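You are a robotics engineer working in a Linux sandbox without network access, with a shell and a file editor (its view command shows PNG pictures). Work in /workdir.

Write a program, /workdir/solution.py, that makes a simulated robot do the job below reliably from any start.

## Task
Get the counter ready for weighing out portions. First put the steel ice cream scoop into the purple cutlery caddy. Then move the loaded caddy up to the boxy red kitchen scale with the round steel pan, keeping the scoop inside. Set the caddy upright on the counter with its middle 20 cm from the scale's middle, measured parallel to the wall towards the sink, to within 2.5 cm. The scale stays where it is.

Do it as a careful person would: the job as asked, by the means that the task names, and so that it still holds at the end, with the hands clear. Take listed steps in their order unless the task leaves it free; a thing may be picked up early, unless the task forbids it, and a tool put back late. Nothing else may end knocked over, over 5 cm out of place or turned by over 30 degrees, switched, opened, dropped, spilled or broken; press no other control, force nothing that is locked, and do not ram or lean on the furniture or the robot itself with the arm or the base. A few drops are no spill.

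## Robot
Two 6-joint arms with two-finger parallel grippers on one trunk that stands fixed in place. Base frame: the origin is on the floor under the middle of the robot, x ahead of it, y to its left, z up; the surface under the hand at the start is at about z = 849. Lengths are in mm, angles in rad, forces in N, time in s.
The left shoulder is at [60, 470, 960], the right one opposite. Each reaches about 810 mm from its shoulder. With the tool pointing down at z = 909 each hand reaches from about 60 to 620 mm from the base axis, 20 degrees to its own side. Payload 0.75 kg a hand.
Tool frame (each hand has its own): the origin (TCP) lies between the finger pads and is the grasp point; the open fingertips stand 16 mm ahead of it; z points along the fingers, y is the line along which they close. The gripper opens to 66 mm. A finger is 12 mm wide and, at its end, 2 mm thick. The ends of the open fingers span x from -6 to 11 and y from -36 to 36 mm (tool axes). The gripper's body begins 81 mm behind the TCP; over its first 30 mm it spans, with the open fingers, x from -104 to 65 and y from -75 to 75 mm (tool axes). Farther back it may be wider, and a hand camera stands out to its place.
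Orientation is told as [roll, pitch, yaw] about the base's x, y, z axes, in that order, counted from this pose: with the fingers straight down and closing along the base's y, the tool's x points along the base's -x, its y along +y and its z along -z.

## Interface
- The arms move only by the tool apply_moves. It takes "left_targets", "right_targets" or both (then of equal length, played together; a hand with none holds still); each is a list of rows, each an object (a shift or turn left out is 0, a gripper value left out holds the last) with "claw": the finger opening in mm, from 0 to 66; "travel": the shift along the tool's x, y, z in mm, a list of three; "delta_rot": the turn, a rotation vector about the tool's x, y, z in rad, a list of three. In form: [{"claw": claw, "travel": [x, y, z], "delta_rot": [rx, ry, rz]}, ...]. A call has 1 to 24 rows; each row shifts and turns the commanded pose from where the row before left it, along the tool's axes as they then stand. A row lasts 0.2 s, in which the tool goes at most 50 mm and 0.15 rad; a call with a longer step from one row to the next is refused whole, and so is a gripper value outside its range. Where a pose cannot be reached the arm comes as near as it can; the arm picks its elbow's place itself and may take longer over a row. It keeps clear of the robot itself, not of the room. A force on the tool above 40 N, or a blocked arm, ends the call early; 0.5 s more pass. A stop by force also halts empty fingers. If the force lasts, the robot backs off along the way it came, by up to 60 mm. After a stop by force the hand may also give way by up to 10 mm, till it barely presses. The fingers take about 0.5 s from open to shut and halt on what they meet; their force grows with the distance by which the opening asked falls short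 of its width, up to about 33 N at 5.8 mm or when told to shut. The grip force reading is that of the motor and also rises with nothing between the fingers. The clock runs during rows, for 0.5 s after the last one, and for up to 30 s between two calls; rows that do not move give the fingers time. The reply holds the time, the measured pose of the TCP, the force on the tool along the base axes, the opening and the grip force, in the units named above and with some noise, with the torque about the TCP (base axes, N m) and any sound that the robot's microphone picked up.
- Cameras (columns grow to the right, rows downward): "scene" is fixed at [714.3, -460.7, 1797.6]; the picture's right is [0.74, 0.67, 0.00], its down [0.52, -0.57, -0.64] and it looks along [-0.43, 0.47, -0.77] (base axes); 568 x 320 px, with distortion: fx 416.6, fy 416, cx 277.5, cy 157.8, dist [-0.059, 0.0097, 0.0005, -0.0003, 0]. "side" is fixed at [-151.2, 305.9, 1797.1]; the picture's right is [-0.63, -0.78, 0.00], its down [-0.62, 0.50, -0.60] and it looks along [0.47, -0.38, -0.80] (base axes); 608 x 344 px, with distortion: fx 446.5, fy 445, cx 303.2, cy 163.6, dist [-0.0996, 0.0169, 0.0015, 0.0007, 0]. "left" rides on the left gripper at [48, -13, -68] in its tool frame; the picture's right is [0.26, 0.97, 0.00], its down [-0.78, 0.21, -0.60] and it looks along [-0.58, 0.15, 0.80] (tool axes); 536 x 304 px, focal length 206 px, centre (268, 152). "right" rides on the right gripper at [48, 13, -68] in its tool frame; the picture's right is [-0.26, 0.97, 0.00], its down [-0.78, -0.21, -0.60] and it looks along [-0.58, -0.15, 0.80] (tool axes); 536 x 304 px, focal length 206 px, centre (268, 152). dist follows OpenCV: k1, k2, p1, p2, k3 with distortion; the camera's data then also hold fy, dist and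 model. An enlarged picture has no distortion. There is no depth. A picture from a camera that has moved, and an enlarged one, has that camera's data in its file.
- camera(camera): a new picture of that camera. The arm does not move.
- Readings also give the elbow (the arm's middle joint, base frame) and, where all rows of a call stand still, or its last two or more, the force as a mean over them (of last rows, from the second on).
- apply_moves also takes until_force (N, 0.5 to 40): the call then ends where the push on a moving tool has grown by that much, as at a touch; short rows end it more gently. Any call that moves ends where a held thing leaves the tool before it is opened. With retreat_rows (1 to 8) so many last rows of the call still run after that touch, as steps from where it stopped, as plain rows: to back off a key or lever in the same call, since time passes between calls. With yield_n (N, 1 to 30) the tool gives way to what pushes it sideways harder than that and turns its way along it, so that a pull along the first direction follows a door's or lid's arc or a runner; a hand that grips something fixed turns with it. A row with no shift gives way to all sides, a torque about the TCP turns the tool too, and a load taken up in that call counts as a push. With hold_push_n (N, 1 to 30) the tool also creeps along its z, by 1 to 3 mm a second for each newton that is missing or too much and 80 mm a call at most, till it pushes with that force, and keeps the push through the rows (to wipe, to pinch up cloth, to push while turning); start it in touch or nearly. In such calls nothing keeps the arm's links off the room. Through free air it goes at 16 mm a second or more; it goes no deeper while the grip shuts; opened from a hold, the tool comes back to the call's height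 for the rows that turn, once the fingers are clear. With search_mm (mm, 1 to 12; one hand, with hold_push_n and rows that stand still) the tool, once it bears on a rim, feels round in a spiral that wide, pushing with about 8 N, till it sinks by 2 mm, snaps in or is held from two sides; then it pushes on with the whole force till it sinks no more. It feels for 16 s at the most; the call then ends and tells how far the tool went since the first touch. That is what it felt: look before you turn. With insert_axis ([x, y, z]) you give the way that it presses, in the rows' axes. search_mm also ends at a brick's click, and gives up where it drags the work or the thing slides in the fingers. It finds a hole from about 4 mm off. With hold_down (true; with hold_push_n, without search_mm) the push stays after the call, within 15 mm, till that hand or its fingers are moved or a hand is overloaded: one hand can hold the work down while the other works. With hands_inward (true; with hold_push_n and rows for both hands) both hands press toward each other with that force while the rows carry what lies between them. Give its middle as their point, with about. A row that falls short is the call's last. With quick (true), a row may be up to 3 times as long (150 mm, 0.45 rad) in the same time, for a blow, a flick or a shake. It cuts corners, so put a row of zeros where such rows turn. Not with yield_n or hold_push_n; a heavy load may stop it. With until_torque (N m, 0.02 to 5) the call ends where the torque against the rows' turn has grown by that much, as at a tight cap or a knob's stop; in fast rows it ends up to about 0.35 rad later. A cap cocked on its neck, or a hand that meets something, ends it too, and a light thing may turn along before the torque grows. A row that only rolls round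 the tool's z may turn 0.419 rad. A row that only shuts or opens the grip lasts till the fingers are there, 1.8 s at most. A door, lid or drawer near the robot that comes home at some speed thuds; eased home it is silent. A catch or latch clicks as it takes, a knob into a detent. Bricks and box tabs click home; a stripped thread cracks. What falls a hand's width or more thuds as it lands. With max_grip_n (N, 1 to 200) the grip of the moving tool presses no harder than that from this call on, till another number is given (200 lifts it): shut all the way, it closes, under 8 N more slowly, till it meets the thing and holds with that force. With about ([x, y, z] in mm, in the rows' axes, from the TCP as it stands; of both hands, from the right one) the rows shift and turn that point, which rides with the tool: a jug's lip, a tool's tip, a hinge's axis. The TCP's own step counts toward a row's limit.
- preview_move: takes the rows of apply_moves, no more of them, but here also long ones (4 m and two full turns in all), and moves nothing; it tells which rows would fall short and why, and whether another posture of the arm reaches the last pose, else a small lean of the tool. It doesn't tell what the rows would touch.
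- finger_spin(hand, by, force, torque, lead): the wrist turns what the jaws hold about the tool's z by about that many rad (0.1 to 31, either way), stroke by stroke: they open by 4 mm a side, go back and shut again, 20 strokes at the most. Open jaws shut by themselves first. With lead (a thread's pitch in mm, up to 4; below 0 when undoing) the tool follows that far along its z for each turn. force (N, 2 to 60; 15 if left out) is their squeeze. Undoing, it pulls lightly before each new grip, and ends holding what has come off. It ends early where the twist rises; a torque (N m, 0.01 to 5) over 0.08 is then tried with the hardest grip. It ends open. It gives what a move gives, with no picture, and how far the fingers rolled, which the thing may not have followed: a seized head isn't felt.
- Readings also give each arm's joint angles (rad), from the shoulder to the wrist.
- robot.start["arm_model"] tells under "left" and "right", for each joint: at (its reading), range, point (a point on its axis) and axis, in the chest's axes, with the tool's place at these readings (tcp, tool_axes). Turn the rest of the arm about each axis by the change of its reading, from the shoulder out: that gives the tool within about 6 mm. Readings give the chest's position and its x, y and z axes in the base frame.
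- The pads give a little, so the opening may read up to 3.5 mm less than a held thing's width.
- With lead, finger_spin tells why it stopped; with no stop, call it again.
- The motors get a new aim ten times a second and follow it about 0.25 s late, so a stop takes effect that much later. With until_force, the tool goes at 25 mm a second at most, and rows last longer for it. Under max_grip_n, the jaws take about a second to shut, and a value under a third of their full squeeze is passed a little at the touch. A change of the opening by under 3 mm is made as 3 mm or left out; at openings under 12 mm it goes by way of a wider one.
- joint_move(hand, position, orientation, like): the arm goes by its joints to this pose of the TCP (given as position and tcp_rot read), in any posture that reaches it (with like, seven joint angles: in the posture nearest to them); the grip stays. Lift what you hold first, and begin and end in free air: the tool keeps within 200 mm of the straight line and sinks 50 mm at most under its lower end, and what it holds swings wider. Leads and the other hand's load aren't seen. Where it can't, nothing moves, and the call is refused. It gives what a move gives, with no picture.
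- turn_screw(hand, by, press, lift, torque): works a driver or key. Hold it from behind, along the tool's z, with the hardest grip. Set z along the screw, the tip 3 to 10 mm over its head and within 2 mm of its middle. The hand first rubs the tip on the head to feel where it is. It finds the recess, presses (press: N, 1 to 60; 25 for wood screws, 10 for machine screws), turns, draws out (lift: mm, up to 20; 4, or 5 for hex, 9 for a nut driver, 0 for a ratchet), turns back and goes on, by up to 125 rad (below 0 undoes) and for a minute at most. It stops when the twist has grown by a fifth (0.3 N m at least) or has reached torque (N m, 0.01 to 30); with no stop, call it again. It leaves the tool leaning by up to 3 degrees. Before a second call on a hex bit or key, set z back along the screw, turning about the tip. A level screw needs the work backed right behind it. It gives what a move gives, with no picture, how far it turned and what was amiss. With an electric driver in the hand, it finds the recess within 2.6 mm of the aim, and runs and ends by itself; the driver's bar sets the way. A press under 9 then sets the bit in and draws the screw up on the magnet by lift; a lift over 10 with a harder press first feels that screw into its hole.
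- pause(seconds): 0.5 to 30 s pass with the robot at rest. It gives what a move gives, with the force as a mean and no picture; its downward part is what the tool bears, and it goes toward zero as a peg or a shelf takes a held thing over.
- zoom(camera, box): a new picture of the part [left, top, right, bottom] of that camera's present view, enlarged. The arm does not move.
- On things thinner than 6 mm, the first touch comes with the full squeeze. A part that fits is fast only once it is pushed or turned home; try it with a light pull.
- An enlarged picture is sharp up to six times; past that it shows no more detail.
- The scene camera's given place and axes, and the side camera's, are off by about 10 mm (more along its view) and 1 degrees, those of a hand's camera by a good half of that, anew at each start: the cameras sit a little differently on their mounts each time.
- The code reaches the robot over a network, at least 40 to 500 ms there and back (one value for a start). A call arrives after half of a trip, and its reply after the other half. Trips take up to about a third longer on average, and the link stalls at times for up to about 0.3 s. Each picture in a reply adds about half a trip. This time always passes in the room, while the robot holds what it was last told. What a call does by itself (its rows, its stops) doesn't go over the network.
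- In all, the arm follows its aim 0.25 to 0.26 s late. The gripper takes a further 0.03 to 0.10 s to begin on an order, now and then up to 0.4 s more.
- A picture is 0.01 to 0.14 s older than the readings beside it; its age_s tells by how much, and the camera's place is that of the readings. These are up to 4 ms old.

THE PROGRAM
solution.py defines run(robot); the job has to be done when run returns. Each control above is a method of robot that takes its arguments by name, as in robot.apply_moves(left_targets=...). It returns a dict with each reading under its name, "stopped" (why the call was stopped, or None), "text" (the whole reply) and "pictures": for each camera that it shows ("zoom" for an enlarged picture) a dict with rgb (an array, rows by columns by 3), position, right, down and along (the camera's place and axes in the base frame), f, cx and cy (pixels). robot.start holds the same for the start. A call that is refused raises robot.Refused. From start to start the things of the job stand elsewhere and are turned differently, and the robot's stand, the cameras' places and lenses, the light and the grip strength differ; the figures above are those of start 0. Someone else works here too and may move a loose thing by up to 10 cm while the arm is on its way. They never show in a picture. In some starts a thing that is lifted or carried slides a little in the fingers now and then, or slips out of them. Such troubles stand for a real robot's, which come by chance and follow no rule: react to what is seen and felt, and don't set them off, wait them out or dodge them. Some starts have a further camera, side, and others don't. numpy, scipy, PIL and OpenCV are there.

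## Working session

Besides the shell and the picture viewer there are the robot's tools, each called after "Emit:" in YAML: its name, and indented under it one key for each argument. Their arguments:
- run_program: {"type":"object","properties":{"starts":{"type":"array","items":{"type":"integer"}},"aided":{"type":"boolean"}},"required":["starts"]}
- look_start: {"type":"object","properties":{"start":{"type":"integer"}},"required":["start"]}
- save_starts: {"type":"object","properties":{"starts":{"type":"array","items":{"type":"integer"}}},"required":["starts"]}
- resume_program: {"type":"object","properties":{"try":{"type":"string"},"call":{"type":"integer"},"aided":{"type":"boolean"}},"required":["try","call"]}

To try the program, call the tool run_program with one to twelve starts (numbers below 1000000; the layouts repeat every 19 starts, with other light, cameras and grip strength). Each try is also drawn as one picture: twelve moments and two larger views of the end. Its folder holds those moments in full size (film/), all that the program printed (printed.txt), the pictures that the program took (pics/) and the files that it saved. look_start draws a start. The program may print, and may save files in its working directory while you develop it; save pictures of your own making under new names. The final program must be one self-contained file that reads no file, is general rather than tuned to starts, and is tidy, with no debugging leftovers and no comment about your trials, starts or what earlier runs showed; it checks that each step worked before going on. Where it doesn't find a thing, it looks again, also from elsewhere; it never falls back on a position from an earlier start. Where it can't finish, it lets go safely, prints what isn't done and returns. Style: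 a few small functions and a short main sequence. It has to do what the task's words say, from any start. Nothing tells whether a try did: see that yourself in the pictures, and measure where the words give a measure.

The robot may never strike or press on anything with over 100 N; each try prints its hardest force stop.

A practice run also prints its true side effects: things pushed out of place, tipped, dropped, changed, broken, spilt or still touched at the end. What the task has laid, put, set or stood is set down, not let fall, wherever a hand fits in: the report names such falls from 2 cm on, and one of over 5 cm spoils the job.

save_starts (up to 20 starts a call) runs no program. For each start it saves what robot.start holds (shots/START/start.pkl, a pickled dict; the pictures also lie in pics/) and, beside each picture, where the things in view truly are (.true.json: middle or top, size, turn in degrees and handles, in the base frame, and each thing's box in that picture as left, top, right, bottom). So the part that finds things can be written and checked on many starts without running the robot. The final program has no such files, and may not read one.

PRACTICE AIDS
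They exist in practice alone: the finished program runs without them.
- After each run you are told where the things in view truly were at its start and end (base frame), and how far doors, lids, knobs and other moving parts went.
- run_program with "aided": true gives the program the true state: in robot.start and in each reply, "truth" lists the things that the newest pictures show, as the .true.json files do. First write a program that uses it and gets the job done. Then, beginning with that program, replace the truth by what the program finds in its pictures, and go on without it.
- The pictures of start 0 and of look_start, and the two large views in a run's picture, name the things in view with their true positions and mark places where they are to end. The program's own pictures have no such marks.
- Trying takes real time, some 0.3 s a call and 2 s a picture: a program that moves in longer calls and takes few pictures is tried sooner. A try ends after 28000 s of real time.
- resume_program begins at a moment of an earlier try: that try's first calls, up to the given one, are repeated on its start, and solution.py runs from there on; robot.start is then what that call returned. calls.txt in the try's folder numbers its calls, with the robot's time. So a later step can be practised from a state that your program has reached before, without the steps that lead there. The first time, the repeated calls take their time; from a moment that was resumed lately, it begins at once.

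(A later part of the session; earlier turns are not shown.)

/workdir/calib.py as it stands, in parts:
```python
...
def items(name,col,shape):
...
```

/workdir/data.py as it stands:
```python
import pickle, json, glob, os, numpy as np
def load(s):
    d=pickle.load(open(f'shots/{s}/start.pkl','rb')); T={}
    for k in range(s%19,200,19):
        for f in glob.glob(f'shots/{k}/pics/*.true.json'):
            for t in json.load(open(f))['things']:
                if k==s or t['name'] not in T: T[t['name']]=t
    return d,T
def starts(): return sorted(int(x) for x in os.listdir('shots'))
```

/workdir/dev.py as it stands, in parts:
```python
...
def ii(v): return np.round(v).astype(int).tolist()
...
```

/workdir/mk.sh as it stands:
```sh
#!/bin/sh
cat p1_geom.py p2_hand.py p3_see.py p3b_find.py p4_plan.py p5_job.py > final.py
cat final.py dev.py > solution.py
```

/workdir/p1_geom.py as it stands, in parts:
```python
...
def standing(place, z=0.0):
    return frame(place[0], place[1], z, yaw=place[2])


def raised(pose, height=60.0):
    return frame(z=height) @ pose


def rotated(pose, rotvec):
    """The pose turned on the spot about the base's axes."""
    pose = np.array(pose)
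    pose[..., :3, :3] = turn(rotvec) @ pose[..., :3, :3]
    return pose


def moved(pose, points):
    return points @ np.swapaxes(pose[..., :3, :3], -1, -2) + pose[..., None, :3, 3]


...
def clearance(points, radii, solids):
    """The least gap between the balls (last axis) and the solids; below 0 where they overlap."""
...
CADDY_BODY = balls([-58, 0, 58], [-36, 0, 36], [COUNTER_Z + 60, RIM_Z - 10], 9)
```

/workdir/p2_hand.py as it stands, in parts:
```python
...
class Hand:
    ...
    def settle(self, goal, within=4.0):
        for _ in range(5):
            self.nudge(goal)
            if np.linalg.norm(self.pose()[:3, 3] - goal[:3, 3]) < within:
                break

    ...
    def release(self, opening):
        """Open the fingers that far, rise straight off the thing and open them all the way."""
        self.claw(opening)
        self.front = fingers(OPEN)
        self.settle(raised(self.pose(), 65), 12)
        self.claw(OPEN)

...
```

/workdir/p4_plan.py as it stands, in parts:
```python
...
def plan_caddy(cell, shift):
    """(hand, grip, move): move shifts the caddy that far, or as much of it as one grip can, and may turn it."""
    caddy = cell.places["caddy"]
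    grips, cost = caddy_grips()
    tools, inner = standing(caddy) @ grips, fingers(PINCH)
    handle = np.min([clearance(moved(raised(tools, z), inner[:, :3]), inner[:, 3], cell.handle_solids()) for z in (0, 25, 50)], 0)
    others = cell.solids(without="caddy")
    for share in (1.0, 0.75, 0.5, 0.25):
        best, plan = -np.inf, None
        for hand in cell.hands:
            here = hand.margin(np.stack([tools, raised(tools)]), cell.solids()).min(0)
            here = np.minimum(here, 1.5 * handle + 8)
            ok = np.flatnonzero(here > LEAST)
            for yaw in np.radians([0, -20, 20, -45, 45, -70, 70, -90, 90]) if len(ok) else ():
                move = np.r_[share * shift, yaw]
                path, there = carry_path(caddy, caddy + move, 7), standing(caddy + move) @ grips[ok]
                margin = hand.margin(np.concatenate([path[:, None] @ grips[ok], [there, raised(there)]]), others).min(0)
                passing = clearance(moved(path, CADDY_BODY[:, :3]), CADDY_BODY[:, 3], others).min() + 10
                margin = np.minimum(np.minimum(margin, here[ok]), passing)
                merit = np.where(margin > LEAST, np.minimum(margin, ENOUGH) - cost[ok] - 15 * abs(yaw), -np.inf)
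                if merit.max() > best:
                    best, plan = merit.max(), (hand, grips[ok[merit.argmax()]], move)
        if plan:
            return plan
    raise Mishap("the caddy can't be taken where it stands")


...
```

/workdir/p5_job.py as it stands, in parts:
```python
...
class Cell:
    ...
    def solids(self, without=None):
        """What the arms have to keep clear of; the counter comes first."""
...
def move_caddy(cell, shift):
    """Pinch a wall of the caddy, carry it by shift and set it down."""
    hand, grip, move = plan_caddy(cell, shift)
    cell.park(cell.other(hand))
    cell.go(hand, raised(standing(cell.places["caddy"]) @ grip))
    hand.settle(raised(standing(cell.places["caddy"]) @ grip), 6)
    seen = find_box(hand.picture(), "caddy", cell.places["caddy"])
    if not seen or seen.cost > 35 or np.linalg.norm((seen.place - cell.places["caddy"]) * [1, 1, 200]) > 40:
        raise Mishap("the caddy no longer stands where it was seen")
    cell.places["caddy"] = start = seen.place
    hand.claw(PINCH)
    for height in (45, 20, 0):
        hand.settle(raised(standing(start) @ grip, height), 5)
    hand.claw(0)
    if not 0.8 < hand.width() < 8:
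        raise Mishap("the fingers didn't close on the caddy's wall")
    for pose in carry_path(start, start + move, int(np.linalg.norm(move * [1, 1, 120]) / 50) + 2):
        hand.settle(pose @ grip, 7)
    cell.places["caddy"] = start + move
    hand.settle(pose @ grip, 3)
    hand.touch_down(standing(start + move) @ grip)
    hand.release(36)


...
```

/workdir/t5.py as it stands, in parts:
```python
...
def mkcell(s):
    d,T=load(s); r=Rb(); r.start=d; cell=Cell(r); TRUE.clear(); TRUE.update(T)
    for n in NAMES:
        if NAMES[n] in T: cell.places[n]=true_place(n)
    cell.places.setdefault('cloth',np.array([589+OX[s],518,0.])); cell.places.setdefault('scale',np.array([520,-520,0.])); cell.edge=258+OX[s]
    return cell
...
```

```bash
cd /workdir; cat > t14.py <<'E'
from t5 import *
for s in range(19):
    c=mkcell(s); print(s,'caddy',ii(c.places['caddy'][:2]),'scale',ii(c.places['scale'][:2]),'scoop',ii(c.places['scoop']*[1,1,57.3]),'cloth',ii(c.places['cloth'][:2]),'edge',c.edge)
print(c.hands[0].shoulder,c.hands[1].shoulder)
E
python t14.py
```

```text
0 caddy [336, 29] scale [420, -384] scoop [374, 267, 11] cloth [589, 518] edge 258
1 caddy [525, -41] scale [467, -425] scoop [494, 235, -148] cloth [589, 518] edge 258
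2 caddy [555, -14] scale [520, -520] scoop [566, 213, -79] cloth [639, 518] edge 308
3 caddy [556, -76] scale [517, -414] scoop [307, 122, 117] cloth [589, 468] edge 258
4 caddy [598, -142] scale [542, -442] scoop [619, 123, 145] cloth [689, 468] edge 358
5 caddy [533, -169] scale [645, -337] scoop [481, 103, 134] cloth [689, 518] edge 358
6 caddy [552, 62] scale [471, -333] scoop [413, 169, 83] cloth [639, 518] edge 308
7 caddy [428, -43] scale [621, -339] scoop [481, 211, 112] cloth [639, 518] edge 308
8 caddy [551, -187] scale [572, -486] scoop [575, 197, -117] cloth [689, 518] edge 358
9 caddy [309, -53] scale [491, -520] scoop [399, 144, -11] cloth [589, 518] edge 258
10 caddy [348, -92] scale [536, -508] scoop [539, 79, -179] cloth [589, 468] edge 258
11 caddy [419, -120] scale [639, -350] scoop [497, 236, -39] cloth [639, 518] edge 308
12 caddy [432, -76] scale [533, -511] scoop [552, 139, -43] cloth [689, 518] edge 358
13 caddy [416, -155] scale [558, -399] scoop [519, 23, 130] cloth [639, 518] edge 308
14 caddy [487, -181] scale [592, -329] scoop [516, 155, -30] cloth [639, 518] edge 308
15 caddy [464, -151] scale [455, -543] scoop [596, 120, 125] cloth [639, 518] edge 308
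16 caddy [457, -33] scale [520, -520] scoop [474, 124, -164] cloth [689, 518] edge 358
17 caddy [501, -160] scale [424, -387] scoop [421, 21, -86] cloth [639, 518] edge 308
18 caddy [453, -26] scale [537, -309] scoop [451, 206, 113] cloth [639, 518] edge 308
[ 60.1 469.9 960.1] [  60.1 -470.1  960.1]
```

```bash
cd /workdir; python - <<'E'
import re
s=open('p1_geom.py').read()
s=s.replace('''def rotated(pose, rotvec):''','''def backed(tool, height=60.0):
    """The tool pose raised, and drawn back at half its lean."""
    pose = raised(tool, height)
    pose[..., :2, 3] -= 0.55 * height * pose[..., :2, 2]
    return pose


def rotated(pose, rotvec):''')
open('p1_geom.py','w').write(s)
s=open('p2_hand.py').read()
s=s.replace('self.settle(raised(self.pose(), 65), 12)','self.settle(raised(self.pose(), 30), 12)\n        self.settle(backed(self.pose(), 40), 12)')
open('p2_hand.py','w').write(s)
s=open('p4_plan.py').read()
s=s.replace('moved(raised(tools, z), inner','moved(backed(tools, z), inner')
s=s.replace('np.stack([tools, raised(tools)])','np.stack([tools, backed(tools)])')
s=s.replace('[there, raised(there)]','[there, backed(there)]')
s=s.replace('''    others = cell.solids(without="caddy")
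''','''    others = cell.solids(without="caddy")
    body = np.vstack([CADDY_BODY, np.r_[cell.handle[-1], 13]])
''')
s=s.replace("clearance(moved(path, CADDY_BODY[:, :3]), CADDY_BODY[:, 3], others)","clearance(moved(path, body[:, :3]), body[:, 3], others)")
open('p4_plan.py','w').write(s)
s=open('p5_job.py').read()
s=s.replace('raised(standing(cell.places["caddy"]) @ grip)','backed(standing(cell.places["caddy"]) @ grip)').replace('raised(standing(start) @ grip, height)','backed(standing(start) @ grip, height)')
open('p5_job.py','w').write(s)
E
./mk.sh; python t5.py | sed 's/.*pick//'; grep -l . shots/2/pics/*.true.json | head; python - <<'E'
import sys; sys.path.insert(0,'/workdir')
from data import *
for s in (2,16):
    d,T=load(s); print(s,{k:v['centre'] for k,v in T.items()})
E
```

```text
 [42.] |r-20,-44 l20 1 y-45 |r-66,0 l10 1 y0 |r-0,-44 l20 1 y-45 |r-0,-44 l20 1 y-45
 [53.] |r-20,-44 l30 1 y-45 |r-20,-44 l30 1 y-45 |r-10,-44 l30 1 y-45 |r-0,-44 l30 1 y-45
 [53.] |r-0,-44 l40 1 y-20 |r-0,-44 l40 1 y-20 |r-0,-44 l40 1 y-20 |r10,-44 l40 1 y-45
 [40.] |r-20,-44 l30 1 y-45 |r-20,-44 l30 1 y-45 |r-10,-44 l30 1 y-45 |r-0,-44 l30 1 y-45
 [48.] |r-20,-44 l30 1 y-45 |r0,44 l40 1 y0 |r-10,-44 l30 1 y-45 |r0,44 l40 1 y0
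 [47.] |r0,44 l40 1 y20 |r0,44 l40 1 y20 |r-0,-44 l40 1 y-20 |r0,44 l40 1 y20
 [24.] |l0,44 l40 0.5 y-20 |l0,44 l40 0.5 y-20 |l10,44 l40 0.5 y-20 |l0,44 l40 0.5 y-20
 [29.] |r-20,44 l30 1 y20 |r0,44 l40 1 y20 |r-0,-44 l40 1 y-20 |r-20,44 l30 1 y20
 [40.] |r-30,44 l20 1 y0 |r-20,44 l30 1 y0 |r0,44 l20 1 y0 |r-10,44 l20 1 y0
 [42.] |r-66,0 l0 1 y0 |r-20,44 l10 1 y0 |r10,44 l10 1 y0 |r0,44 l10 1 y0
 [41.] |r-30,44 l0 1 y0 |r-20,44 l10 1 y0 |r20,44 l10 1 y0 |r10,44 l10 1 y0
 [33.] |r-0,-44 l40 1 y-20 |r0,44 l40 1 y20 |r-0,-44 l40 1 y-20 |r0,44 l40 1 y20
 [71.] |r-66,0 l0 1 y0 |r-20,44 l30 1 y0 |r-0,-44 l10 1 y-70 |r-10,44 l30 1 y0
 [46.] |r-30,44 l20 1 y0 |r-20,44 l30 1 y0 |r10,44 l20 1 y20 |r0,44 l20 1 y20
 [43.] |r-20,44 l30 1 y20 |r0,44 l40 1 y20 |r0,44 l30 1 y20 |r-10,44 l30 1 y20
 [43.] |r-66,0 l0 1 y0 |r-20,44 l20 1 y0 |r10,44 l20 1 y0 |r0,44 l20 1 y0
 [24.] |r-20,-44 l20 1 y-45 |r-66,0 l20 1 y-45 |r-0,-44 l20 1 y-45 |r0,44 l40 1 y0
 [46.] |r-66,0 l0 1 y0 |r-20,44 l20 1 y0 |r10,44 l20 1 y0 |r0,44 l20 1 y0
 [49.] |r-66,0 l10 1 y0 |r0,44 l40 1 y0 |r-66,-10 l10 1 y0 |r0,44 l40 1 y0
shots/2/pics/000_left.true.json
shots/2/pics/000_right.true.json
shots/2/pics/000_scene.true.json
shots/2/pics/000_side.true.json
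2 {'ice cream scoop': [566.0, 213.0, 862.0], 'purple cutlery caddy': [555.0, -14.0, 915.0], 'drainer cover': [589.0, 528.0, 1071.0], 'blue dish cloth': [639.0, 518.0, 1112.0]}
16 {'ice cream scoop': [474.0, 124.0, 862.0], 'purple cutlery caddy': [457.0, -33.0, 915.0], 'drainer cover': [639.0, 528.0, 1071.0], 'blue dish cloth': [689.0, 518.0, 1112.0]}
```

Emit:
run_program:
  starts: [0,1]
  aided: true

```text
start 0: the program ran to its end; ended at 334 s after 187 calls; force stops 0; side effects: none; picture: runs/009_start0/film.png
truly, at the start (base frame, mm): ice cream scoop middle [374.0, 267.0, 862.0], turned 11.0 degrees; purple cutlery caddy middle [336.0, 29.0, 915.0], turned 0.0 degrees; tiled counter top [540.0, -500.0, 850.0], turned 0.0 degrees; scale pan middle [420.0, -384.0, 1047.0], slid to -0.0 (shut -2.0, open 16.0); dial scale middle [420.0, -388.0, 934.0], turned 0.0 degrees
truly, at the end (base frame, mm): ice cream scoop middle [429.0, -175.0, 924.0], turned 178.0 degrees; purple cutlery caddy middle [425.0, -180.0, 915.0], turned -26.0 degrees; scale pan middle [420.0, -384.0, 1047.0], slid to -0.0 (shut -2.0, open 16.0); dial scale middle [420.0, -388.0, 934.0], turned 0.0 degrees; drainer cover middle [539.0, 578.0, 1071.0], turned to -0.0 degrees (shut 0.0, open 112.0); blue dish cloth middle [589.0, 568.0, 1112.0], its own corners [[459.0, 428.0, 1038.0], [745.0, 428.0, 1127.0], [745.0, 705.0, 1125.0], [460.0, 704.0, 1042.0]], 86% lying open
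truly, parts that move: scale pan slides from -2 (shut) to 16 (open) mm: -0 at the start, -0 to -0 on the way, -0 at the end; drainer cover turns from 0 (shut) to 112 (open) degrees: -0 at the start, -0 to -0 on the way, -0 at the end; scale needle turns from 0 (shut) to 350 (open) degrees: 0 at the start, 0 to 0 on the way, 0 at the end

start 1: the program ran to its end; ended at 233 s after 141 calls; force stops 0; side effects: none; picture: runs/009_start1/film.png
truly, at the start (base frame, mm): ice cream scoop middle [494.0, 235.0, 862.0], turned -148.0 degrees; purple cutlery caddy middle [525.0, -41.0, 915.0], turned 0.0 degrees; tiled counter top [540.0, -500.0, 850.0], turned 0.0 degrees; scale pan middle [467.0, -425.0, 1047.0], slid to -0.0 (shut -2.0, open 16.0); dial scale middle [467.0, -429.0, 934.0], turned 0.0 degrees
truly, at the end (base frame, mm): ice cream scoop middle [469.0, -222.0, 926.0], turned -34.0 degrees; purple cutlery caddy middle [474.0, -220.0, 915.0], turned -41.0 degrees; tiled counter top [540.0, -500.0, 850.0], turned 0.0 degrees; scale pan middle [467.0, -425.0, 1047.0], slid to -0.0 (shut -2.0, open 16.0); dial scale middle [467.0, -429.0, 934.0], turned 0.0 degrees; drainer cover middle [539.0, 578.0, 1071.0], turned to -0.0 degrees (shut 0.0, open 112.0); blue dish cloth middle [589.0, 568.0, 1112.0], its own corners [[459.0, 428.0, 1038.0], [745.0, 428.0, 1127.0], [745.0, 705.0, 1125.0], [460.0, 704.0, 1042.0]], 86% lying open
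truly, parts that move: scale pan slides from -2 (shut) to 16 (open) mm: -0 at the start, -0 to -0 on the way, -0 at the end; drainer cover turns from 0 (shut) to 112 (open) degrees: -0 at the start, -0 to -0 on the way, -0 at the end; scale needle turns from 0 (shut) to 350 (open) degrees: 0 at the start, 0 to 0 on the way, 0 at the end
```

```bash
cd /workdir; cut -c1-170 runs/009_start0/log.txt; echo; cut -c1-170 runs/009_start1/log.txt
```

```text
6 survey edge 258.0 ('caddy',('e',[1,-2,-1])) ('cloth',('e',[25,55,1])) ('scale',('e',[-1,10,0]))
8 look scale right scale (('e',[-14,-7,-9]),'sh0.84 c25')
11 look caddy left caddy (('e',[-2,10,-1]),'sh0.98 c8')
13 over scoop left scoop 0.50 ('e',[13,-2,1])
15 look scoop left scoop 0.67 ('e',[1,2,1])
plan left [-62,0,5] [0.26,0,-0.97] x [-1,0,0] None
17 look scoop left scoop 0.66 ('e',[3,4,1])
20 pick_scoop left scoop 0.26 ('e',[12,43,-173])
20 PRINT Trying again: the scoop no longer lies where it was seen
22 look caddy left caddy (('e',[2,11,-1]),'sh0.98 c14')
24 look scoop left scoop 0.36 ('e',[-126,112,-138])
26 over scoop left scoop 0.61 ('e',[1,4,-2])
28 look scoop left scoop 0.77 ('e',[-1,4,-2])
plan left [-20,0,6] [-0.5,0,-0.87] x [1,0,0] [[388,0.5],[219.8,-0.9]]
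30 look scoop left scoop 0.75 ('e',[3,4,-2])
33 pick_scoop left scoop 0.34 ('e',[-12,-14,-2])
33 PRINT Trying again: the scoop no longer lies where it was seen
35 look caddy left caddy (('e',[-3,9,-1]),'sh0.99 c12')
37 look scoop left scoop 0.76 ('e',[-1,6,-2])
plan left [-20,0,6] [-0.5,0,-0.87] x [1,0,0] [[388,0.5],[217.8,-0.9]]
39 look scoop left scoop 0.76 ('e',[1,6,-2])
42 pick_scoop left scoop 0.37 ('e',[-11,-15,-2])
44 pick_scoop l claw 56 w56.0 [381,169,913] lag4 S[389,183,862] y38 t1 C[336,29,915] y0 t0
48 pick_scoop touch 5
49 pick_scoop l claw 0 w24.8 [380,168,873] lag12 S[391,180,862] y40 t0 C[336,29,915] y0 t0
60 lay_scoop touch 0
61 lay_scoop l claw 50 w49.5 [384,239,869] lag16 S[391,219,862] y-60 t1 C[336,29,915] y0 t0
67 look caddy left caddy (('e',[-2,9,-1]),'sh0.99 c11')
69 look scoop left scoop 0.72 ('e',[5,1,0])
plan left [-62,0,6] [0.5,0,-0.87] x [-1,0,0] None
71 look scoop left scoop 0.71 ('e',[3,1,0])
74 pick_scoop left scoop 0.62 ('e',[15,-13,0])
77 pick_scoop l claw 56 w56.0 [364,274,913] lag15 S[391,219,862] y-60 t1 C[336,29,915] y0 t0
82 pick_scoop touch 2
83 pick_scoop l claw 0 w26.0 [367,274,870] lag22 S[391,219,862] y-61 t1 C[336,29,915] y0 t0
86 STOP stopped in row 4 (left hand): the held thing left the tool; the commanded pose is now the  [2.8,-2.3,1.7] [-0.1,-0.4,-0.4]
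86 PRINT Trying again: stopped in row 4 (left hand): the held thing left the tool; the commanded pose is now the measured one
87 let_go l claw 0 w0.0 [417,245,996] lag-0 S[396,234,862] y-64 t1 C[336,29,915] y0 t0
93 look caddy left caddy (('e',[2,10,-1]),'sh0.98 c15')
95 look scoop left scoop 0.74 ('e',[4,0,0])
plan left [-62,0,6] [0.5,0,-0.87] x [-1,0,0] None
97 look scoop left scoop 0.77 ('e',[-4,4,0])
100 pick_scoop left scoop 0.63 ('e',[14,-13,1])
103 pick_scoop l claw 56 w56.0 [372,297,912] lag2 S[396,234,862] y-64 t1 C[336,29,915] y0 t0
108 pick_scoop touch 3
109 pick_scoop l claw 0 w26.0 [372,296,871] lag11 S[397,233,862] y-64 t2 C[336,29,915] y0 t0
115 aim_scoop left held 0.77 swing 11 ('bowl-caddy',[30,-1])
115 aim_scoop left caddy (('e',[-2,11,-2]),'sh0.49 c7')
120 aim_scoop left held 0.81 swing 11 ('bowl-caddy',[1,4])
120 aim_scoop left caddy (('e',[-5,11,-1]),'sh0.39 c10')
128 insert_scoop touch -1
129 insert_scoop l claw 45 w45.0 [325,43,1007] lag10 S[354,43,928] y-159 t52 C[343,34,915] y-3 t0
135 look caddy left caddy (('e',[4,14,-2]),'sh0.97 c34')
135 look caddy left caddy (('e',[4,14,-2]),'sh0.97 c34')
135 look caddy left handle 0.78 [56,22,986] S[354,43,928] y-159 t52 C[343,34,915] y-3 t0
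137 way_to_goal left pair [77,-215] c33 ('true',[77,-218])
139 way_to_goal left pair [79,-219] c15 ('true',[77,-218])
plan right [-66,0,967] [0,0.34,-0.94] x [0,1,0] [78,-217,-20]
143 move_caddy right caddy (('e',[5,8,0]),'sh0.50 c16')
144 move_caddy r claw 44 w44.0 [279,43,1027] lag-2 S[354,43,928] y-159 t52 C[343,34,915] y-3 t0
153 move_caddy r claw 0 w3.0 [281,46,965] lag1 S[356,41,926] y-160 t50 C[350,33,915] y-4 t0
168 move_caddy touch 9
169 move_caddy r claw 36 w36.2 [367,-148,976] lag1 S[429,-175,924] y178 t48 C[425,-180,915] y-26 t0
175 look caddy right caddy (('e',[24,2,0]),'sh0.99 c18')
175 look caddy right caddy (('e',[24,2,0]),'sh0.99 c18')
175 look caddy right handle 0.81 [58,32,987] S[429,-175,924] y178 t48 C[425,-180,915] y-26 t0
178 way_to_goal left pair [10,14] c45 ('true',[-5,-4])
180 way_to_goal left pair [-4,0] c34 ('true',[-5,-4])
186 way_to_goal left pair [-4,1] c19 ('true',[-5,-4])
187 PRINT Done.

8 survey edge 262.0 ('scale',('e',[-195,1359,0])) ('caddy',('e',[-6,-4,-4])) ('cloth',('e',[14,-1,1]))
10 look scale left scale None
12 over scale left scale None
13 over scale right scale (('e',[11,1,-2]),'sh0.55 c11')
14 over scale scene scale None
15 over scale side scale (('e',[-3,7,-2]),'sh0.72 c14')
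17 look scale right scale (('e',[9,3,-1]),'sh0.85 c20')
19 look caddy right caddy (('e',[9,-16,0]),'sh0.98 c6')
21 over scoop left scoop 0.55 ('e',[5,-15,-2])
23 look scoop left scoop 0.66 ('e',[-3,-9,0])
plan left [-62,0,3] [0,0,-1] x [-1,0,0] None
25 look scoop left scoop 0.69 ('e',[3,-9,0])
28 pick_scoop left scoop 0.60 ('e',[-22,-14,1])
31 pick_scoop l claw 56 w56.0 [543,270,908] lag-18 S[494,235,862] y-148 t0 C[525,-41,915] y0 t0
38 pick_scoop touch 2
39 pick_scoop l claw 0 w25.8 [545,266,867] lag13 S[493,235,862] y-149 t1 C[525,-41,915] y0 t0
45 aim_scoop left held 0.52 swing 2 ('bowl-caddy',[10,-37])
45 aim_scoop left caddy (('e',[9,15,1]),'sh0.06 c19')
48 aim_scoop left held 0.52 swing 2 ('bowl-caddy',[10,0])
48 aim_scoop left caddy (('e',[10,18,1]),'sh0.25 c15')
54 insert_scoop touch 26
55 insert_scoop l claw 45 w44.1 [512,-19,1030] lag36 S[534,-49,932] y3 t57 C[529,-45,915] y1 t0
63 look caddy right caddy (('e',[10,-13,0]),'sh0.98 c6')
63 look caddy right caddy (('e',[10,-13,0]),'sh0.98 c6')
63 look caddy right handle 0.82 [-59,-1,989] S[527,-49,926] y3 t51 C[530,-45,915] y1 t0
65 way_to_goal right pair [-65,-178] c16 ('true',[-63,-180])
68 way_to_goal left pair [-74,-162] c22 ('true',[-63,-180])
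70 way_to_goal left pair [-70,-144] c19 ('true',[-63,-180])
73 way_to_goal right pair [-73,-177] c21 ('true',[-63,-180])
plan right [10,-44,967] [0.5,-0,-0.87] x [1,0,0] [-69,-178,-45]
76 move_caddy right caddy (('e',[-2,-2,0]),'sh0.99 c7')
77 move_caddy r claw 44 w44.1 [535,-101,1026] lag0 S[527,-49,926] y3 t51 C[530,-45,915] y1 t0
84 move_caddy r claw 0 w2.0 [540,-91,965] lag4 S[526,-43,926] y8 t51 C[529,-36,915] y2 t0
100 move_caddy touch 1
101 move_caddy r claw 36 w36.0 [438,-262,966] lag2 S[456,-216,926] y-34 t51 C[463,-212,915] y-42 t0
107 look caddy right caddy (('e',[7,-14,0]),'sh0.98 c6')
107 look caddy right caddy (('e',[7,-14,0]),'sh0.98 c6')
107 look caddy right handle 0.90 [-65,-20,1019] S[456,-216,926] y-34 t51 C[463,-212,915] y-42 t0
109 way_to_goal right pair [5,-12] c14 ('true',[4,-13])
111 way_to_goal right pair [5,-11] c17 ('true',[4,-13])
plan right [10,44,967] [0.17,0,-0.98] x [1,0,0] [5,-11,0]
114 move_caddy right caddy (('e',[4,6,0]),'sh0.92 c17')
115 move_caddy r claw 44 w44.1 [504,-198,1027] lag1 S[456,-216,926] y-34 t51 C[463,-212,915] y-42 t0
121 move_caddy r claw 0 w2.3 [503,-180,969] lag-17 S[463,-210,929] y-34 t52 C[469,-206,918] y-40 t3
129 move_caddy touch 2
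130 move_caddy r claw 36 w36.0 [509,-193,963] lag-9 S[469,-222,926] y-34 t51 C[474,-220,915] y-41 t0
136 look caddy right caddy (('e',[7,-8,1]),'sh0.97 c6')
136 look caddy right caddy (('e',[7,-8,1]),'sh0.97 c6')
136 look caddy right handle 0.87 [-61,-28,1022] S[469,-222,926] y-34 t51 C[474,-220,915] y-41 t0
138 way_to_goal right pair [-5,-4] c14 ('true',[-7,-5])
140 way_to_goal right pair [-5,-5] c12 ('true',[-7,-5])
141 PRINT Done.
```

View /workdir/runs/009_start0/film.png

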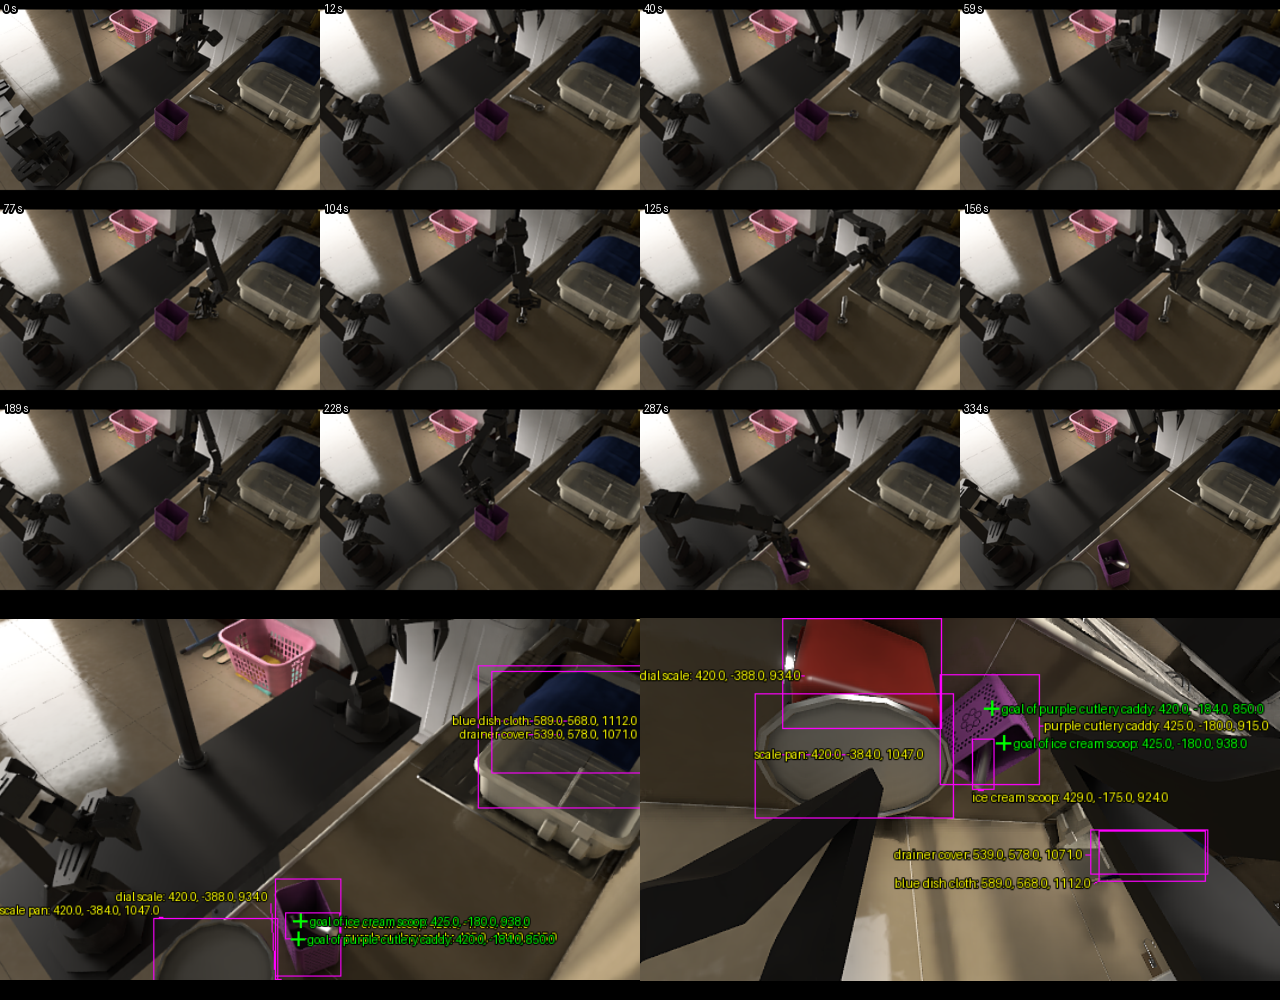

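Emit:
run_program:
  starts: [2,3,4,5,6,7]
  aided: true

```text
start 2: the program ran to its end; ended at 583 s after 263 calls; force stops 0; side effects: none; picture: runs/010_start2/film.png
truly, at the start (base frame, mm): ice cream scoop middle [566.0, 213.0, 862.0], turned -79.0 degrees; purple cutlery caddy middle [555.0, -14.0, 915.0], turned 0.0 degrees
truly, at the end (base frame, mm): ice cream scoop middle [535.0, -20.0, 930.0], turned 34.0 degrees; purple cutlery caddy middle [554.0, -14.0, 915.0], turned 0.0 degrees; scale pan middle [572.0, -577.0, 1047.0], slid to -0.0 (shut -2.0, open 16.0); drainer cover middle [589.0, 528.0, 1071.0], turned to -0.0 degrees (shut 0.0, open 112.0); blue dish cloth middle [639.0, 518.0, 1112.0], its own corners [[509.0, 378.0, 1038.0], [795.0, 378.0, 1127.0], [795.0, 655.0, 1125.0], [510.0, 654.0, 1042.0]], 86% lying open; dial scale middle [572.0, -581.0, 934.0], turned 0.0 degrees
truly, parts that move: scale pan slides from -2 (shut) to 16 (open) mm: -0 at the start, -0 to -0 on the way, -0 at the end; drainer cover turns from 0 (shut) to 112 (open) degrees: -0 at the start, -0 to -0 on the way, -0 at the end

start 3: the program ran to its end; ended at 210 s after 124 calls; force stops 1, the hardest at 48 N; side effects: none; picture: runs/010_start3/film.png
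truly, at the start (base frame, mm): ice cream scoop middle [307.0, 122.0, 862.0], turned 117.0 degrees; purple cutlery caddy middle [556.0, -76.0, 915.0], turned 0.0 degrees; scale pan middle [517.0, -414.0, 1047.0], slid to -0.0 (shut -2.0, open 16.0); dial scale middle [517.0, -418.0, 934.0], turned 0.0 degrees
truly, at the end (base frame, mm): ice cream scoop middle [532.0, -193.0, 926.0], turned -35.0 degrees; purple cutlery caddy middle [529.0, -205.0, 915.0], turned -18.0 degrees; tiled counter top [540.0, -600.0, 850.0], turned 0.0 degrees; scale pan middle [517.0, -414.0, 1047.0], slid to -0.0 (shut -2.0, open 16.0); drainer cover middle [539.0, 478.0, 1071.0], turned to -0.0 degrees (shut 0.0, open 112.0); blue dish cloth middle [589.0, 468.0, 1112.0], its own corners [[459.0, 328.0, 1038.0], [745.0, 328.0, 1127.0], [745.0, 605.0, 1125.0], [460.0, 604.0, 1042.0]], 86% lying open; dial scale middle [517.0, -418.0, 934.0], turned 0.0 degrees
truly, parts that move: scale pan slides from -2 (shut) to 16 (open) mm: -0 at the start, -0 to -0 on the way, -0 at the end; drainer cover turns from 0 (shut) to 112 (open) degrees: -0 at the start, -0 to -0 on the way, -0 at the end

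start 4: the program ran to its end; ended at 309 s after 183 calls; force stops 0; side effects: none; picture: runs/010_start4/film.png
truly, at the start (base frame, mm): ice cream scoop middle [619.0, 123.0, 862.0], turned 145.0 degrees; purple cutlery caddy middle [598.0, -142.0, 915.0], turned 0.0 degrees; drainer cover middle [639.0, 478.0, 1071.0], turned to -0.0 degrees (shut 0.0, open 112.0); scale pan middle [542.0, -442.0, 1047.0], slid to -0.0 (shut -2.0, open 16.0); blue dish cloth middle [689.0, 468.0, 1112.0], its own corners [[559.0, 328.0, 1038.0], [845.0, 328.0, 1127.0], [845.0, 605.0, 1125.0], [560.0, 604.0, 1042.0]], 86% lying open; dial scale middle [542.0, -446.0, 934.0], turned 0.0 degrees
truly, at the end (base frame, mm): ice cream scoop middle [554.0, -235.0, 923.0], turned 164.0 degrees; purple cutlery caddy middle [552.0, -234.0, 915.0], turned -45.0 degrees; tiled counter top [640.0, -600.0, 850.0], turned 0.0 degrees; scale pan middle [542.0, -442.0, 1047.0], slid to -0.0 (shut -2.0, open 16.0); dial scale middle [542.0, -446.0, 934.0], turned 0.0 degrees; drainer cover middle [639.0, 478.0, 1071.0], turned to -0.0 degrees (shut 0.0, open 112.0)
truly, parts that move: drainer cover turns from 0 (shut) to 112 (open) degrees: -0 at the start, -0 to -0 on the way, -0 at the end; scale pan slides from -2 (shut) to 16 (open) mm: -0 at the start, -0 to -0 on the way, -0 at the end; scale needle turns from 0 (shut) to 350 (open) degrees: 0 at the start, 0 to 0 on the way, 0 at the end

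start 5: the program ran to its end; ended at 385 s after 171 calls; force stops 0; side effects: none; picture: runs/010_start5/film.png
truly, at the start (base frame, mm): ice cream scoop middle [481.0, 103.0, 862.0], turned 134.0 degrees; purple cutlery caddy middle [533.0, -169.0, 915.0], turned 0.0 degrees; drainer cover middle [639.0, 528.0, 1071.0], turned to -0.0 degrees (shut 0.0, open 112.0); blue dish cloth middle [689.0, 518.0, 1112.0], its own corners [[559.0, 378.0, 1038.0], [845.0, 378.0, 1127.0], [845.0, 655.0, 1125.0], [560.0, 654.0, 1042.0]], 86% lying open; scale pan middle [645.0, -337.0, 1047.0], slid to -0.0 (shut -2.0, open 16.0)
truly, at the end (base frame, mm): ice cream scoop middle [451.0, 24.0, 862.0], turned 118.0 degrees; purple cutlery caddy middle [533.0, -169.0, 915.0], turned 0.0 degrees; tiled counter top [640.0, -550.0, 850.0], turned 0.0 degrees; scale pan middle [645.0, -337.0, 1047.0], slid to -0.0 (shut -2.0, open 16.0); drainer cover middle [639.0, 528.0, 1071.0], turned to -0.0 degrees (shut 0.0, open 112.0)
truly, parts that move: drainer cover turns from 0 (shut) to 112 (open) degrees: -0 at the start, -0 to -0 on the way, -0 at the end; scale pan slides from -2 (shut) to 16 (open) mm: -0 at the start, -0 to -0 on the way, -0 at the end

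start 6: the program ran to its end; ended at 2600 s after 1072 calls; force stops 1, the hardest at 40 N; side effects: ice cream scoop is still touched; picture: runs/010_start6/film.png
truly, at the start (base frame, mm): ice cream scoop middle [413.0, 169.0, 862.0], turned 83.0 degrees; purple cutlery caddy middle [552.0, 62.0, 915.0], turned 0.0 degrees; scale pan middle [471.0, -333.0, 1047.0], slid to -0.0 (shut -2.0, open 16.0); dial scale middle [471.0, -337.0, 934.0], turned 0.0 degrees
truly, at the end (base frame, mm): ice cream scoop middle [136.0, 18.0, 846.0], turned 62.0 degrees; purple cutlery caddy middle [552.0, 62.0, 915.0], turned 0.0 degrees; tiled counter top [590.0, -550.0, 850.0], turned 0.0 degrees; scale pan middle [471.0, -333.0, 1047.0], slid to -0.0 (shut -2.0, open 16.0); scale needle middle [471.0, -418.0, 950.0], turned to 0.0 degrees (shut 0.0, open 350.0); dial scale middle [471.0, -337.0, 934.0], turned 0.0 degrees; drainer cover middle [589.0, 528.0, 1071.0], turned to -0.0 degrees (shut 0.0, open 112.0); blue dish cloth middle [639.0, 518.0, 1112.0], its own corners [[509.0, 378.0, 1038.0], [795.0, 378.0, 1127.0], [795.0, 655.0, 1125.0], [510.0, 654.0, 1042.0]], 86% lying open
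truly, parts that move: scale pan slides from -2 (shut) to 16 (open) mm: -0 at the start, -0 to -0 on the way, -0 at the end; drainer cover turns from 0 (shut) to 112 (open) degrees: -0 at the start, -0 to -0 on the way, -0 at the end; scale needle turns from 0 (shut) to 350 (open) degrees: 0 at the start, 0 to 0 on the way, 0 at the end; narrow cupboard door turns from 0 (shut) to 105 (open) degrees: 0 at the start, 0 to 0 on the way, 0 at the end; hot water pot switch turns from -10 (shut) to 10 (open) degrees: -10 at the start, -10 to -10 on the way, -10 at the end; hot water pot lid turns from 0 (shut) to 80 (open) degrees: -0 at the start, -0 to -0 on the way, -0 at the end

start 7: the program ran to its end; ended at 189 s after 105 calls; force stops 0; side effects: none; picture: runs/010_start7/film.png
truly, at the start (base frame, mm): ice cream scoop middle [481.0, 211.0, 862.0], turned 112.0 degrees; purple cutlery caddy middle [428.0, -43.0, 915.0], turned 0.0 degrees; scale pan middle [621.0, -339.0, 1047.0], slid to -0.0 (shut -2.0, open 16.0)
truly, at the end (base frame, mm): ice cream scoop middle [640.0, -128.0, 930.0], turned 161.0 degrees; purple cutlery caddy middle [619.0, -131.0, 915.0], turned 22.0 degrees; tiled counter top [590.0, -550.0, 850.0], turned 0.0 degrees; drainer cover middle [589.0, 528.0, 1071.0], turned to -0.0 degrees (shut 0.0, open 112.0); scale pan middle [621.0, -339.0, 1047.0], slid to -0.0 (shut -2.0, open 16.0); blue dish cloth middle [639.0, 518.0, 1112.0], its own corners [[509.0, 378.0, 1038.0], [795.0, 378.0, 1127.0], [795.0, 655.0, 1125.0], [510.0, 654.0, 1042.0]], 86% lying open
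truly, parts that move: scale pan slides from -2 (shut) to 16 (open) mm: -0 at the start, -0 to -0 on the way, -0 at the end; drainer cover turns from 0 (shut) to 112 (open) degrees: -0 at the start, -0 to -0 on the way, -0 at the end
```

```bash
cd /workdir; for s in 2 5; do echo == $s; cut -c1-150 runs/010_start$s/log.txt | head -75; done
```

```text
== 2
5 survey edge 310.0 ('caddy',('e',[-5,2,-6])) ('scale',('e',[-174,1795,6])) ('cloth',('e',[30,8,1]))
7 look scale left scale None
9 over scale left scale (('e',[-204,1751,4]),'sh631.00 c23')
11 look scale left scale None
13 over scale right scale (('e',[-18,-2,0]),'sh0.62 c19')
15 look scale right scale (('e',[-7,16,0]),'sh0.83 c8')
17 look caddy right caddy (('e',[-23,1,-1]),'sh0.99 c6')
19 over scoop left scoop 0.51 ('e',[2,-5,1])
21 look scoop left scoop 0.60 ('e',[-12,-3,3])
plan left [-62,0,4] [-0.26,0,-0.97] x [-1,0,0] None
23 look scoop left scoop 0.63 ('e',[-10,-1,-1])
26 pick_scoop left scoop 0.59 ('e',[2,-7,1])
28 pick_scoop l claw 56 w55.9 [556,274,913] lag3 S[566,213,862] y-79 t0 C[555,-14,915] y0 t0
33 pick_scoop touch -3
34 pick_scoop l claw 0 w25.9 [552,274,863] lag11 S[566,213,862] y-79 t2 C[555,-14,915] y0 t0
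40 aim_scoop left held 0.19 swing 50 ('bowl-caddy',[-33,-15])
49 lay_scoop touch -3
50 lay_scoop l claw 50 w49.4 [556,274,864] lag17 S[569,210,862] y-80 t1 C[555,-14,915] y0 t0
55 PRINT Trying again: the scoop's bowl doesn't show in the hand
58 look caddy right caddy (('e',[-18,6,0]),'sh0.98 c5')
61 look scoop left scoop 0.61 ('e',[-21,1,4])
plan left [-20,0,3] [0,0,-1] x [-1,0,0] [[530,1],[201.8,0]]
63 look scoop left scoop 0.65 ('e',[-9,-3,0])
66 pick_scoop left scoop 0.56 ('e',[2,-15,2])
68 pick_scoop l claw 56 w55.9 [567,228,903] lag6 S[569,210,862] y-80 t1 C[555,-14,915] y0 t0
73 pick_scoop touch 4
74 pick_scoop l claw 0 w24.3 [565,228,868] lag2 S[569,209,862] y-80 t4 C[555,-14,915] y0 t0
76 STOP stopped in row 4 (left hand): the held thing left the tool; the commanded pose is now the  [-2.8,1.9,-1.4] [-0.8,3.6,-2.8]
76 PRINT Trying again: stopped in row 4 (left hand): the held thing left the tool; the commanded pose is now the measured one
77 let_go l claw 0 w0.0 [586,204,976] lag0 S[576,203,862] y-71 t1 C[555,-14,915] y0 t0
83 look caddy right caddy (('e',[-18,6,0]),'sh0.98 c6')
86 look scoop left scoop 0.59 ('e',[-18,2,3])
plan left [-62,0,3] [0,0,-1] x [-1,0,0] None
88 look scoop left scoop 0.64 ('e',[-18,-2,3])
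91 pick_scoop left scoop 0.61 ('e',[9,-17,2])
93 pick_scoop l claw 56 w55.9 [555,266,912] lag8 S[576,203,862] y-71 t1 C[555,-14,915] y0 t0
98 pick_scoop touch 2
99 pick_scoop l claw 0 w25.9 [555,268,867] lag16 S[576,204,862] y-72 t1 C[555,-14,915] y0 t0
105 aim_scoop left held 0.59 swing 19 ('bowl-caddy',[-16,-59])
105 aim_scoop left caddy (('e',[-4,6,2]),'sh0.15 c22')
108 aim_scoop left held 0.66 swing 18 ('bowl-caddy',[-11,-11])
108 aim_scoop left caddy (('e',[0,10,2]),'sh0.63 c16')
111 aim_scoop left held 0.66 swing 19 ('bowl-caddy',[0,-5])
111 aim_scoop left caddy (('e',[1,9,1]),'sh0.73 c12')
117 insert_scoop touch 21
118 insert_scoop l claw 45 w45.4 [542,-3,1025] lag27 S[535,-20,930] y34 t57 C[554,-14,915] y0 t0
126 look caddy right caddy (('e',[-17,6,0]),'sh0.98 c5')
126 look caddy right caddy (('e',[-17,6,0]),'sh0.98 c5')
126 look caddy right handle 0.85 [-57,-33,1010] S[535,-20,930] y34 t57 C[554,-14,915] y0 t0
128 way_to_goal right pair [18,-367] c18 ('true',[18,-363])
130 way_to_goal right pair [21,-362] c19 ('true',[18,-363])
130 PRINT Trying again: the caddy can't be taken where it stands
133 look caddy left caddy (('e',[-8,2,1]),'sh0.97 c8')
133 look caddy left caddy (('e',[-8,2,1]),'sh0.97 c8')
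133 look caddy left handle 0.30 [13,41,1020] S[535,-20,930] y34 t57 C[554,-14,915] y0 t0
136 scoop_is_in_caddy right caddy (('e',[-17,5,0]),'sh0.98 c6')
136 scoop_is_in_caddy right handle 0.85 [-63,-31,1011] S[535,-20,930] y34 t57 C[554,-14,915] y0 t0
138 way_to_goal right pair [21,-368] c20 ('true',[18,-363])
143 way_to_goal left pair [19,-357] c18 ('true',[18,-363])
143 PRINT Trying again: the caddy can't be taken where it stands
145 look caddy left caddy (('e',[-9,1,1]),'sh0.98 c6')
145 look caddy left caddy (('e',[-9,1,1]),'sh0.98 c6')
145 look caddy left handle 0.27 [13,41,1020] S[535,-20,930] y34 t57 C[554,-14,915] y0 t0
148 scoop_is_in_caddy right caddy (('e',[-16,5,0]),'sh0.98 c5')
148 scoop_is_in_caddy right handle 0.83 [-56,-32,1003] S[535,-20,930] y34 t57 C[554,-14,915] y0 t0
150 way_to_goal right pair [19,-366] c27 ('true',[18,-363])
154 way_to_goal right pair [15,-362] c15 ('true',[18,-363])
154 PRINT Trying again: the caddy can't be taken where it stands
157 look caddy left caddy (('e',[-10,3,0]),'sh0.98 c7')
157 look caddy left caddy (('e',[-10,3,0]),'sh0.98 c7')
157 look caddy left handle 0.32 [13,41,1020] S[535,-20,930] y34 t57 C[554,-14,915] y0 t0
160 scoop_is_in_caddy right caddy (('e',[-16,5,0]),'sh0.98 c6')
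160 scoop_is_in_caddy right handle 0.84 [-63,-31,1011] S[535,-20,930] y34 t57 C[554,-14,915] y0 t0
162 way_to_goal right pair [20,-366] c16 ('true',[18,-363])
169 way_to_goal left pair [20,-362] c20 ('true',[18,-363])
== 5
8 survey edge 362.0 ('scale',('e',[-15,6,2])) ('caddy',('e',[-7,5,0])) ('cloth',('e',[39,7,0]))
11 look scale right scale (('e',[-10,0,2]),'sh0.78 c10')
13 look caddy right caddy (('e',[-9,8,1]),'sh0.98 c12')
15 over scoop left scoop 0.62 ('e',[-5,3,-2])
17 look scoop left scoop 0.75 ('e',[1,-1,-2])
plan left [-20,0,5] [-0.26,0,-0.97] x [1,0,0] [[432,0.2],[108.6,1]]
19 look scoop left scoop 0.65 ('e',[-5,-1,-2])
24 pick_scoop left scoop 0.38 ('e',[64,122,149])
24 PRINT Trying again: the scoop no longer lies where it was seen
27 look caddy right caddy (('e',[-7,7,0]),'sh0.97 c8')
29 look scoop right scoop 0.54 ('e',[-1,6,-2])
plan left [-45,0,6] [-0.5,0,-0.87] x [1,0,0] [[432,0.2],[77.7,1]]
32 look scoop left scoop 0.68 ('e',[-3,-2,-2])
38 pick_scoop left scoop 0.27 ('e',[40,8,140])
38 PRINT Trying again: the scoop no longer lies where it was seen
41 look caddy right caddy (('e',[-4,8,1]),'sh0.98 c9')
43 look scoop right scoop 0.53 ('e',[-3,2,-2])
plan left [-45,0,6] [-0.5,0,-0.87] x [1,0,0] [[432,0.2],[79.4,1]]
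46 look scoop left scoop 0.78 ('e',[-1,-6,-2])
49 pick_scoop left scoop 0.26 ('e',[42,10,137])
49 PRINT Trying again: the scoop no longer lies where it was seen
52 look caddy right caddy (('e',[7,9,0]),'sh0.99 c8')
54 look scoop right scoop 0.53 ('e',[3,10,2])
plan left [-20,0,6] [-0.5,0,-0.87] x [1,0,0] [[462,0.5],[79.7,0.9]]
57 look scoop left scoop 0.75 ('e',[-5,-2,-2])
60 pick_scoop left scoop 0.30 ('e',[1,-11,2])
60 PRINT Trying again: the scoop no longer lies where it was seen
63 look caddy right caddy (('e',[2,8,-1]),'sh0.97 c12')
65 look scoop right scoop 0.54 ('e',[-5,4,-2])
plan left [-20,0,6] [-0.5,0,-0.87] x [1,0,0] [[432,0.2],[79,1]]
68 look scoop left scoop 0.78 ('e',[-1,-6,-2])
71 pick_scoop left scoop 0.29 ('e',[29,9,146])
71 PRINT Trying again: the scoop no longer lies where it was seen
74 look caddy right caddy (('e',[-3,7,0]),'sh0.98 c8')
76 look scoop right scoop 0.54 ('e',[-5,-2,-2])
plan left [-45,0,6] [-0.5,0,-0.87] x [1,0,0] [[432,0.2],[77.6,1]]
79 look scoop left scoop 0.78 ('e',[-1,-4,-2])
82 pick_scoop left scoop 0.25 ('e',[42,-2,-37])
82 PRINT Trying again: the scoop no longer lies where it was seen
85 look caddy right caddy (('e',[-6,6,0]),'sh0.98 c6')
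87 look scoop right scoop 0.54 ('e',[1,4,2])
plan left [-20,0,6] [-0.5,0,-0.87] x [1,0,0] [[432,0.2],[76.8,1]]
90 look scoop left scoop 0.77 ('e',[7,-8,-2])
93 pick_scoop left scoop 0.27 ('e',[42,8,140])
93 PRINT Trying again: the scoop no longer lies where it was seen
96 look caddy right caddy (('e',[3,10,0]),'sh0.98 c7')
98 look scoop right scoop 0.53 ('e',[-3,0,-2])
plan left [-45,0,6] [-0.5,0,-0.87] x [1,0,0] [[432,0.2],[80.5,1]]
101 look scoop left scoop 0.77 ('e',[-7,-4,-2])
104 pick_scoop left scoop 0.28 ('e',[36,10,140])
104 PRINT Trying again: the scoop no longer lies where it was seen
107 look caddy right caddy (('e',[-3,6,0]),'sh0.98 c7')
109 look scoop right scoop 0.53 ('e',[-1,2,-2])
plan left [-45,0,6] [-0.5,0,-0.87] x [1,0,0] [[432,0.2],[77.2,1]]
112 look scoop left scoop 0.76 ('e',[-3,-6,-2])
115 pick_scoop left scoop 0.24 ('e',[40,9,140])
115 PRINT Trying again: the scoop no longer lies where it was seen
118 look caddy right caddy (('e',[1,12,-1]),'sh0.97 c18')
120 look scoop right scoop 0.55 ('e',[-7,6,-2])
plan left [-45,0,6] [-0.5,0,-0.87] x [1,0,0] [[432,0.2],[83.5,1]]
123 look scoop left scoop 0.74 ('e',[1,-4,-2])
126 pick_scoop left scoop 0.26 ('e',[44,6,137])
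126 PRINT Trying again: the scoop no longer lies where it was seen
129 look caddy right caddy (('e',[-2,7,0]),'sh0.98 c7')
131 look scoop right scoop 0.55 ('e',[-9,4,-2])
plan left [-45,0,6] [-0.5,0,-0.87] x [1,0,0] [[432,0.2],[78.1,1]]
134 look scoop left scoop 0.77 ('e',[-5,-4,-2])
137 pick_scoop left scoop 0.26 ('e',[38,10,140])
137 PRINT Trying again: the scoop no longer lies where it was seen
140 look caddy right caddy (('e',[-5,4,0]),'sh0.98 c6')
142 look scoop right scoop 0.53 ('e',[-3,-2,2])
plan left [-45,0,6] [-0.5,0,-0.87] x [1,0,0] [[432,0.2],[75.3,1]]
145 look scoop left scoop 0.78 ('e',[-7,-4,-2])
148 pick_scoop left scoop 0.25 ('e',[36,8,149])
148 PRINT Trying again: the scoop no longer lies where it was seen
```

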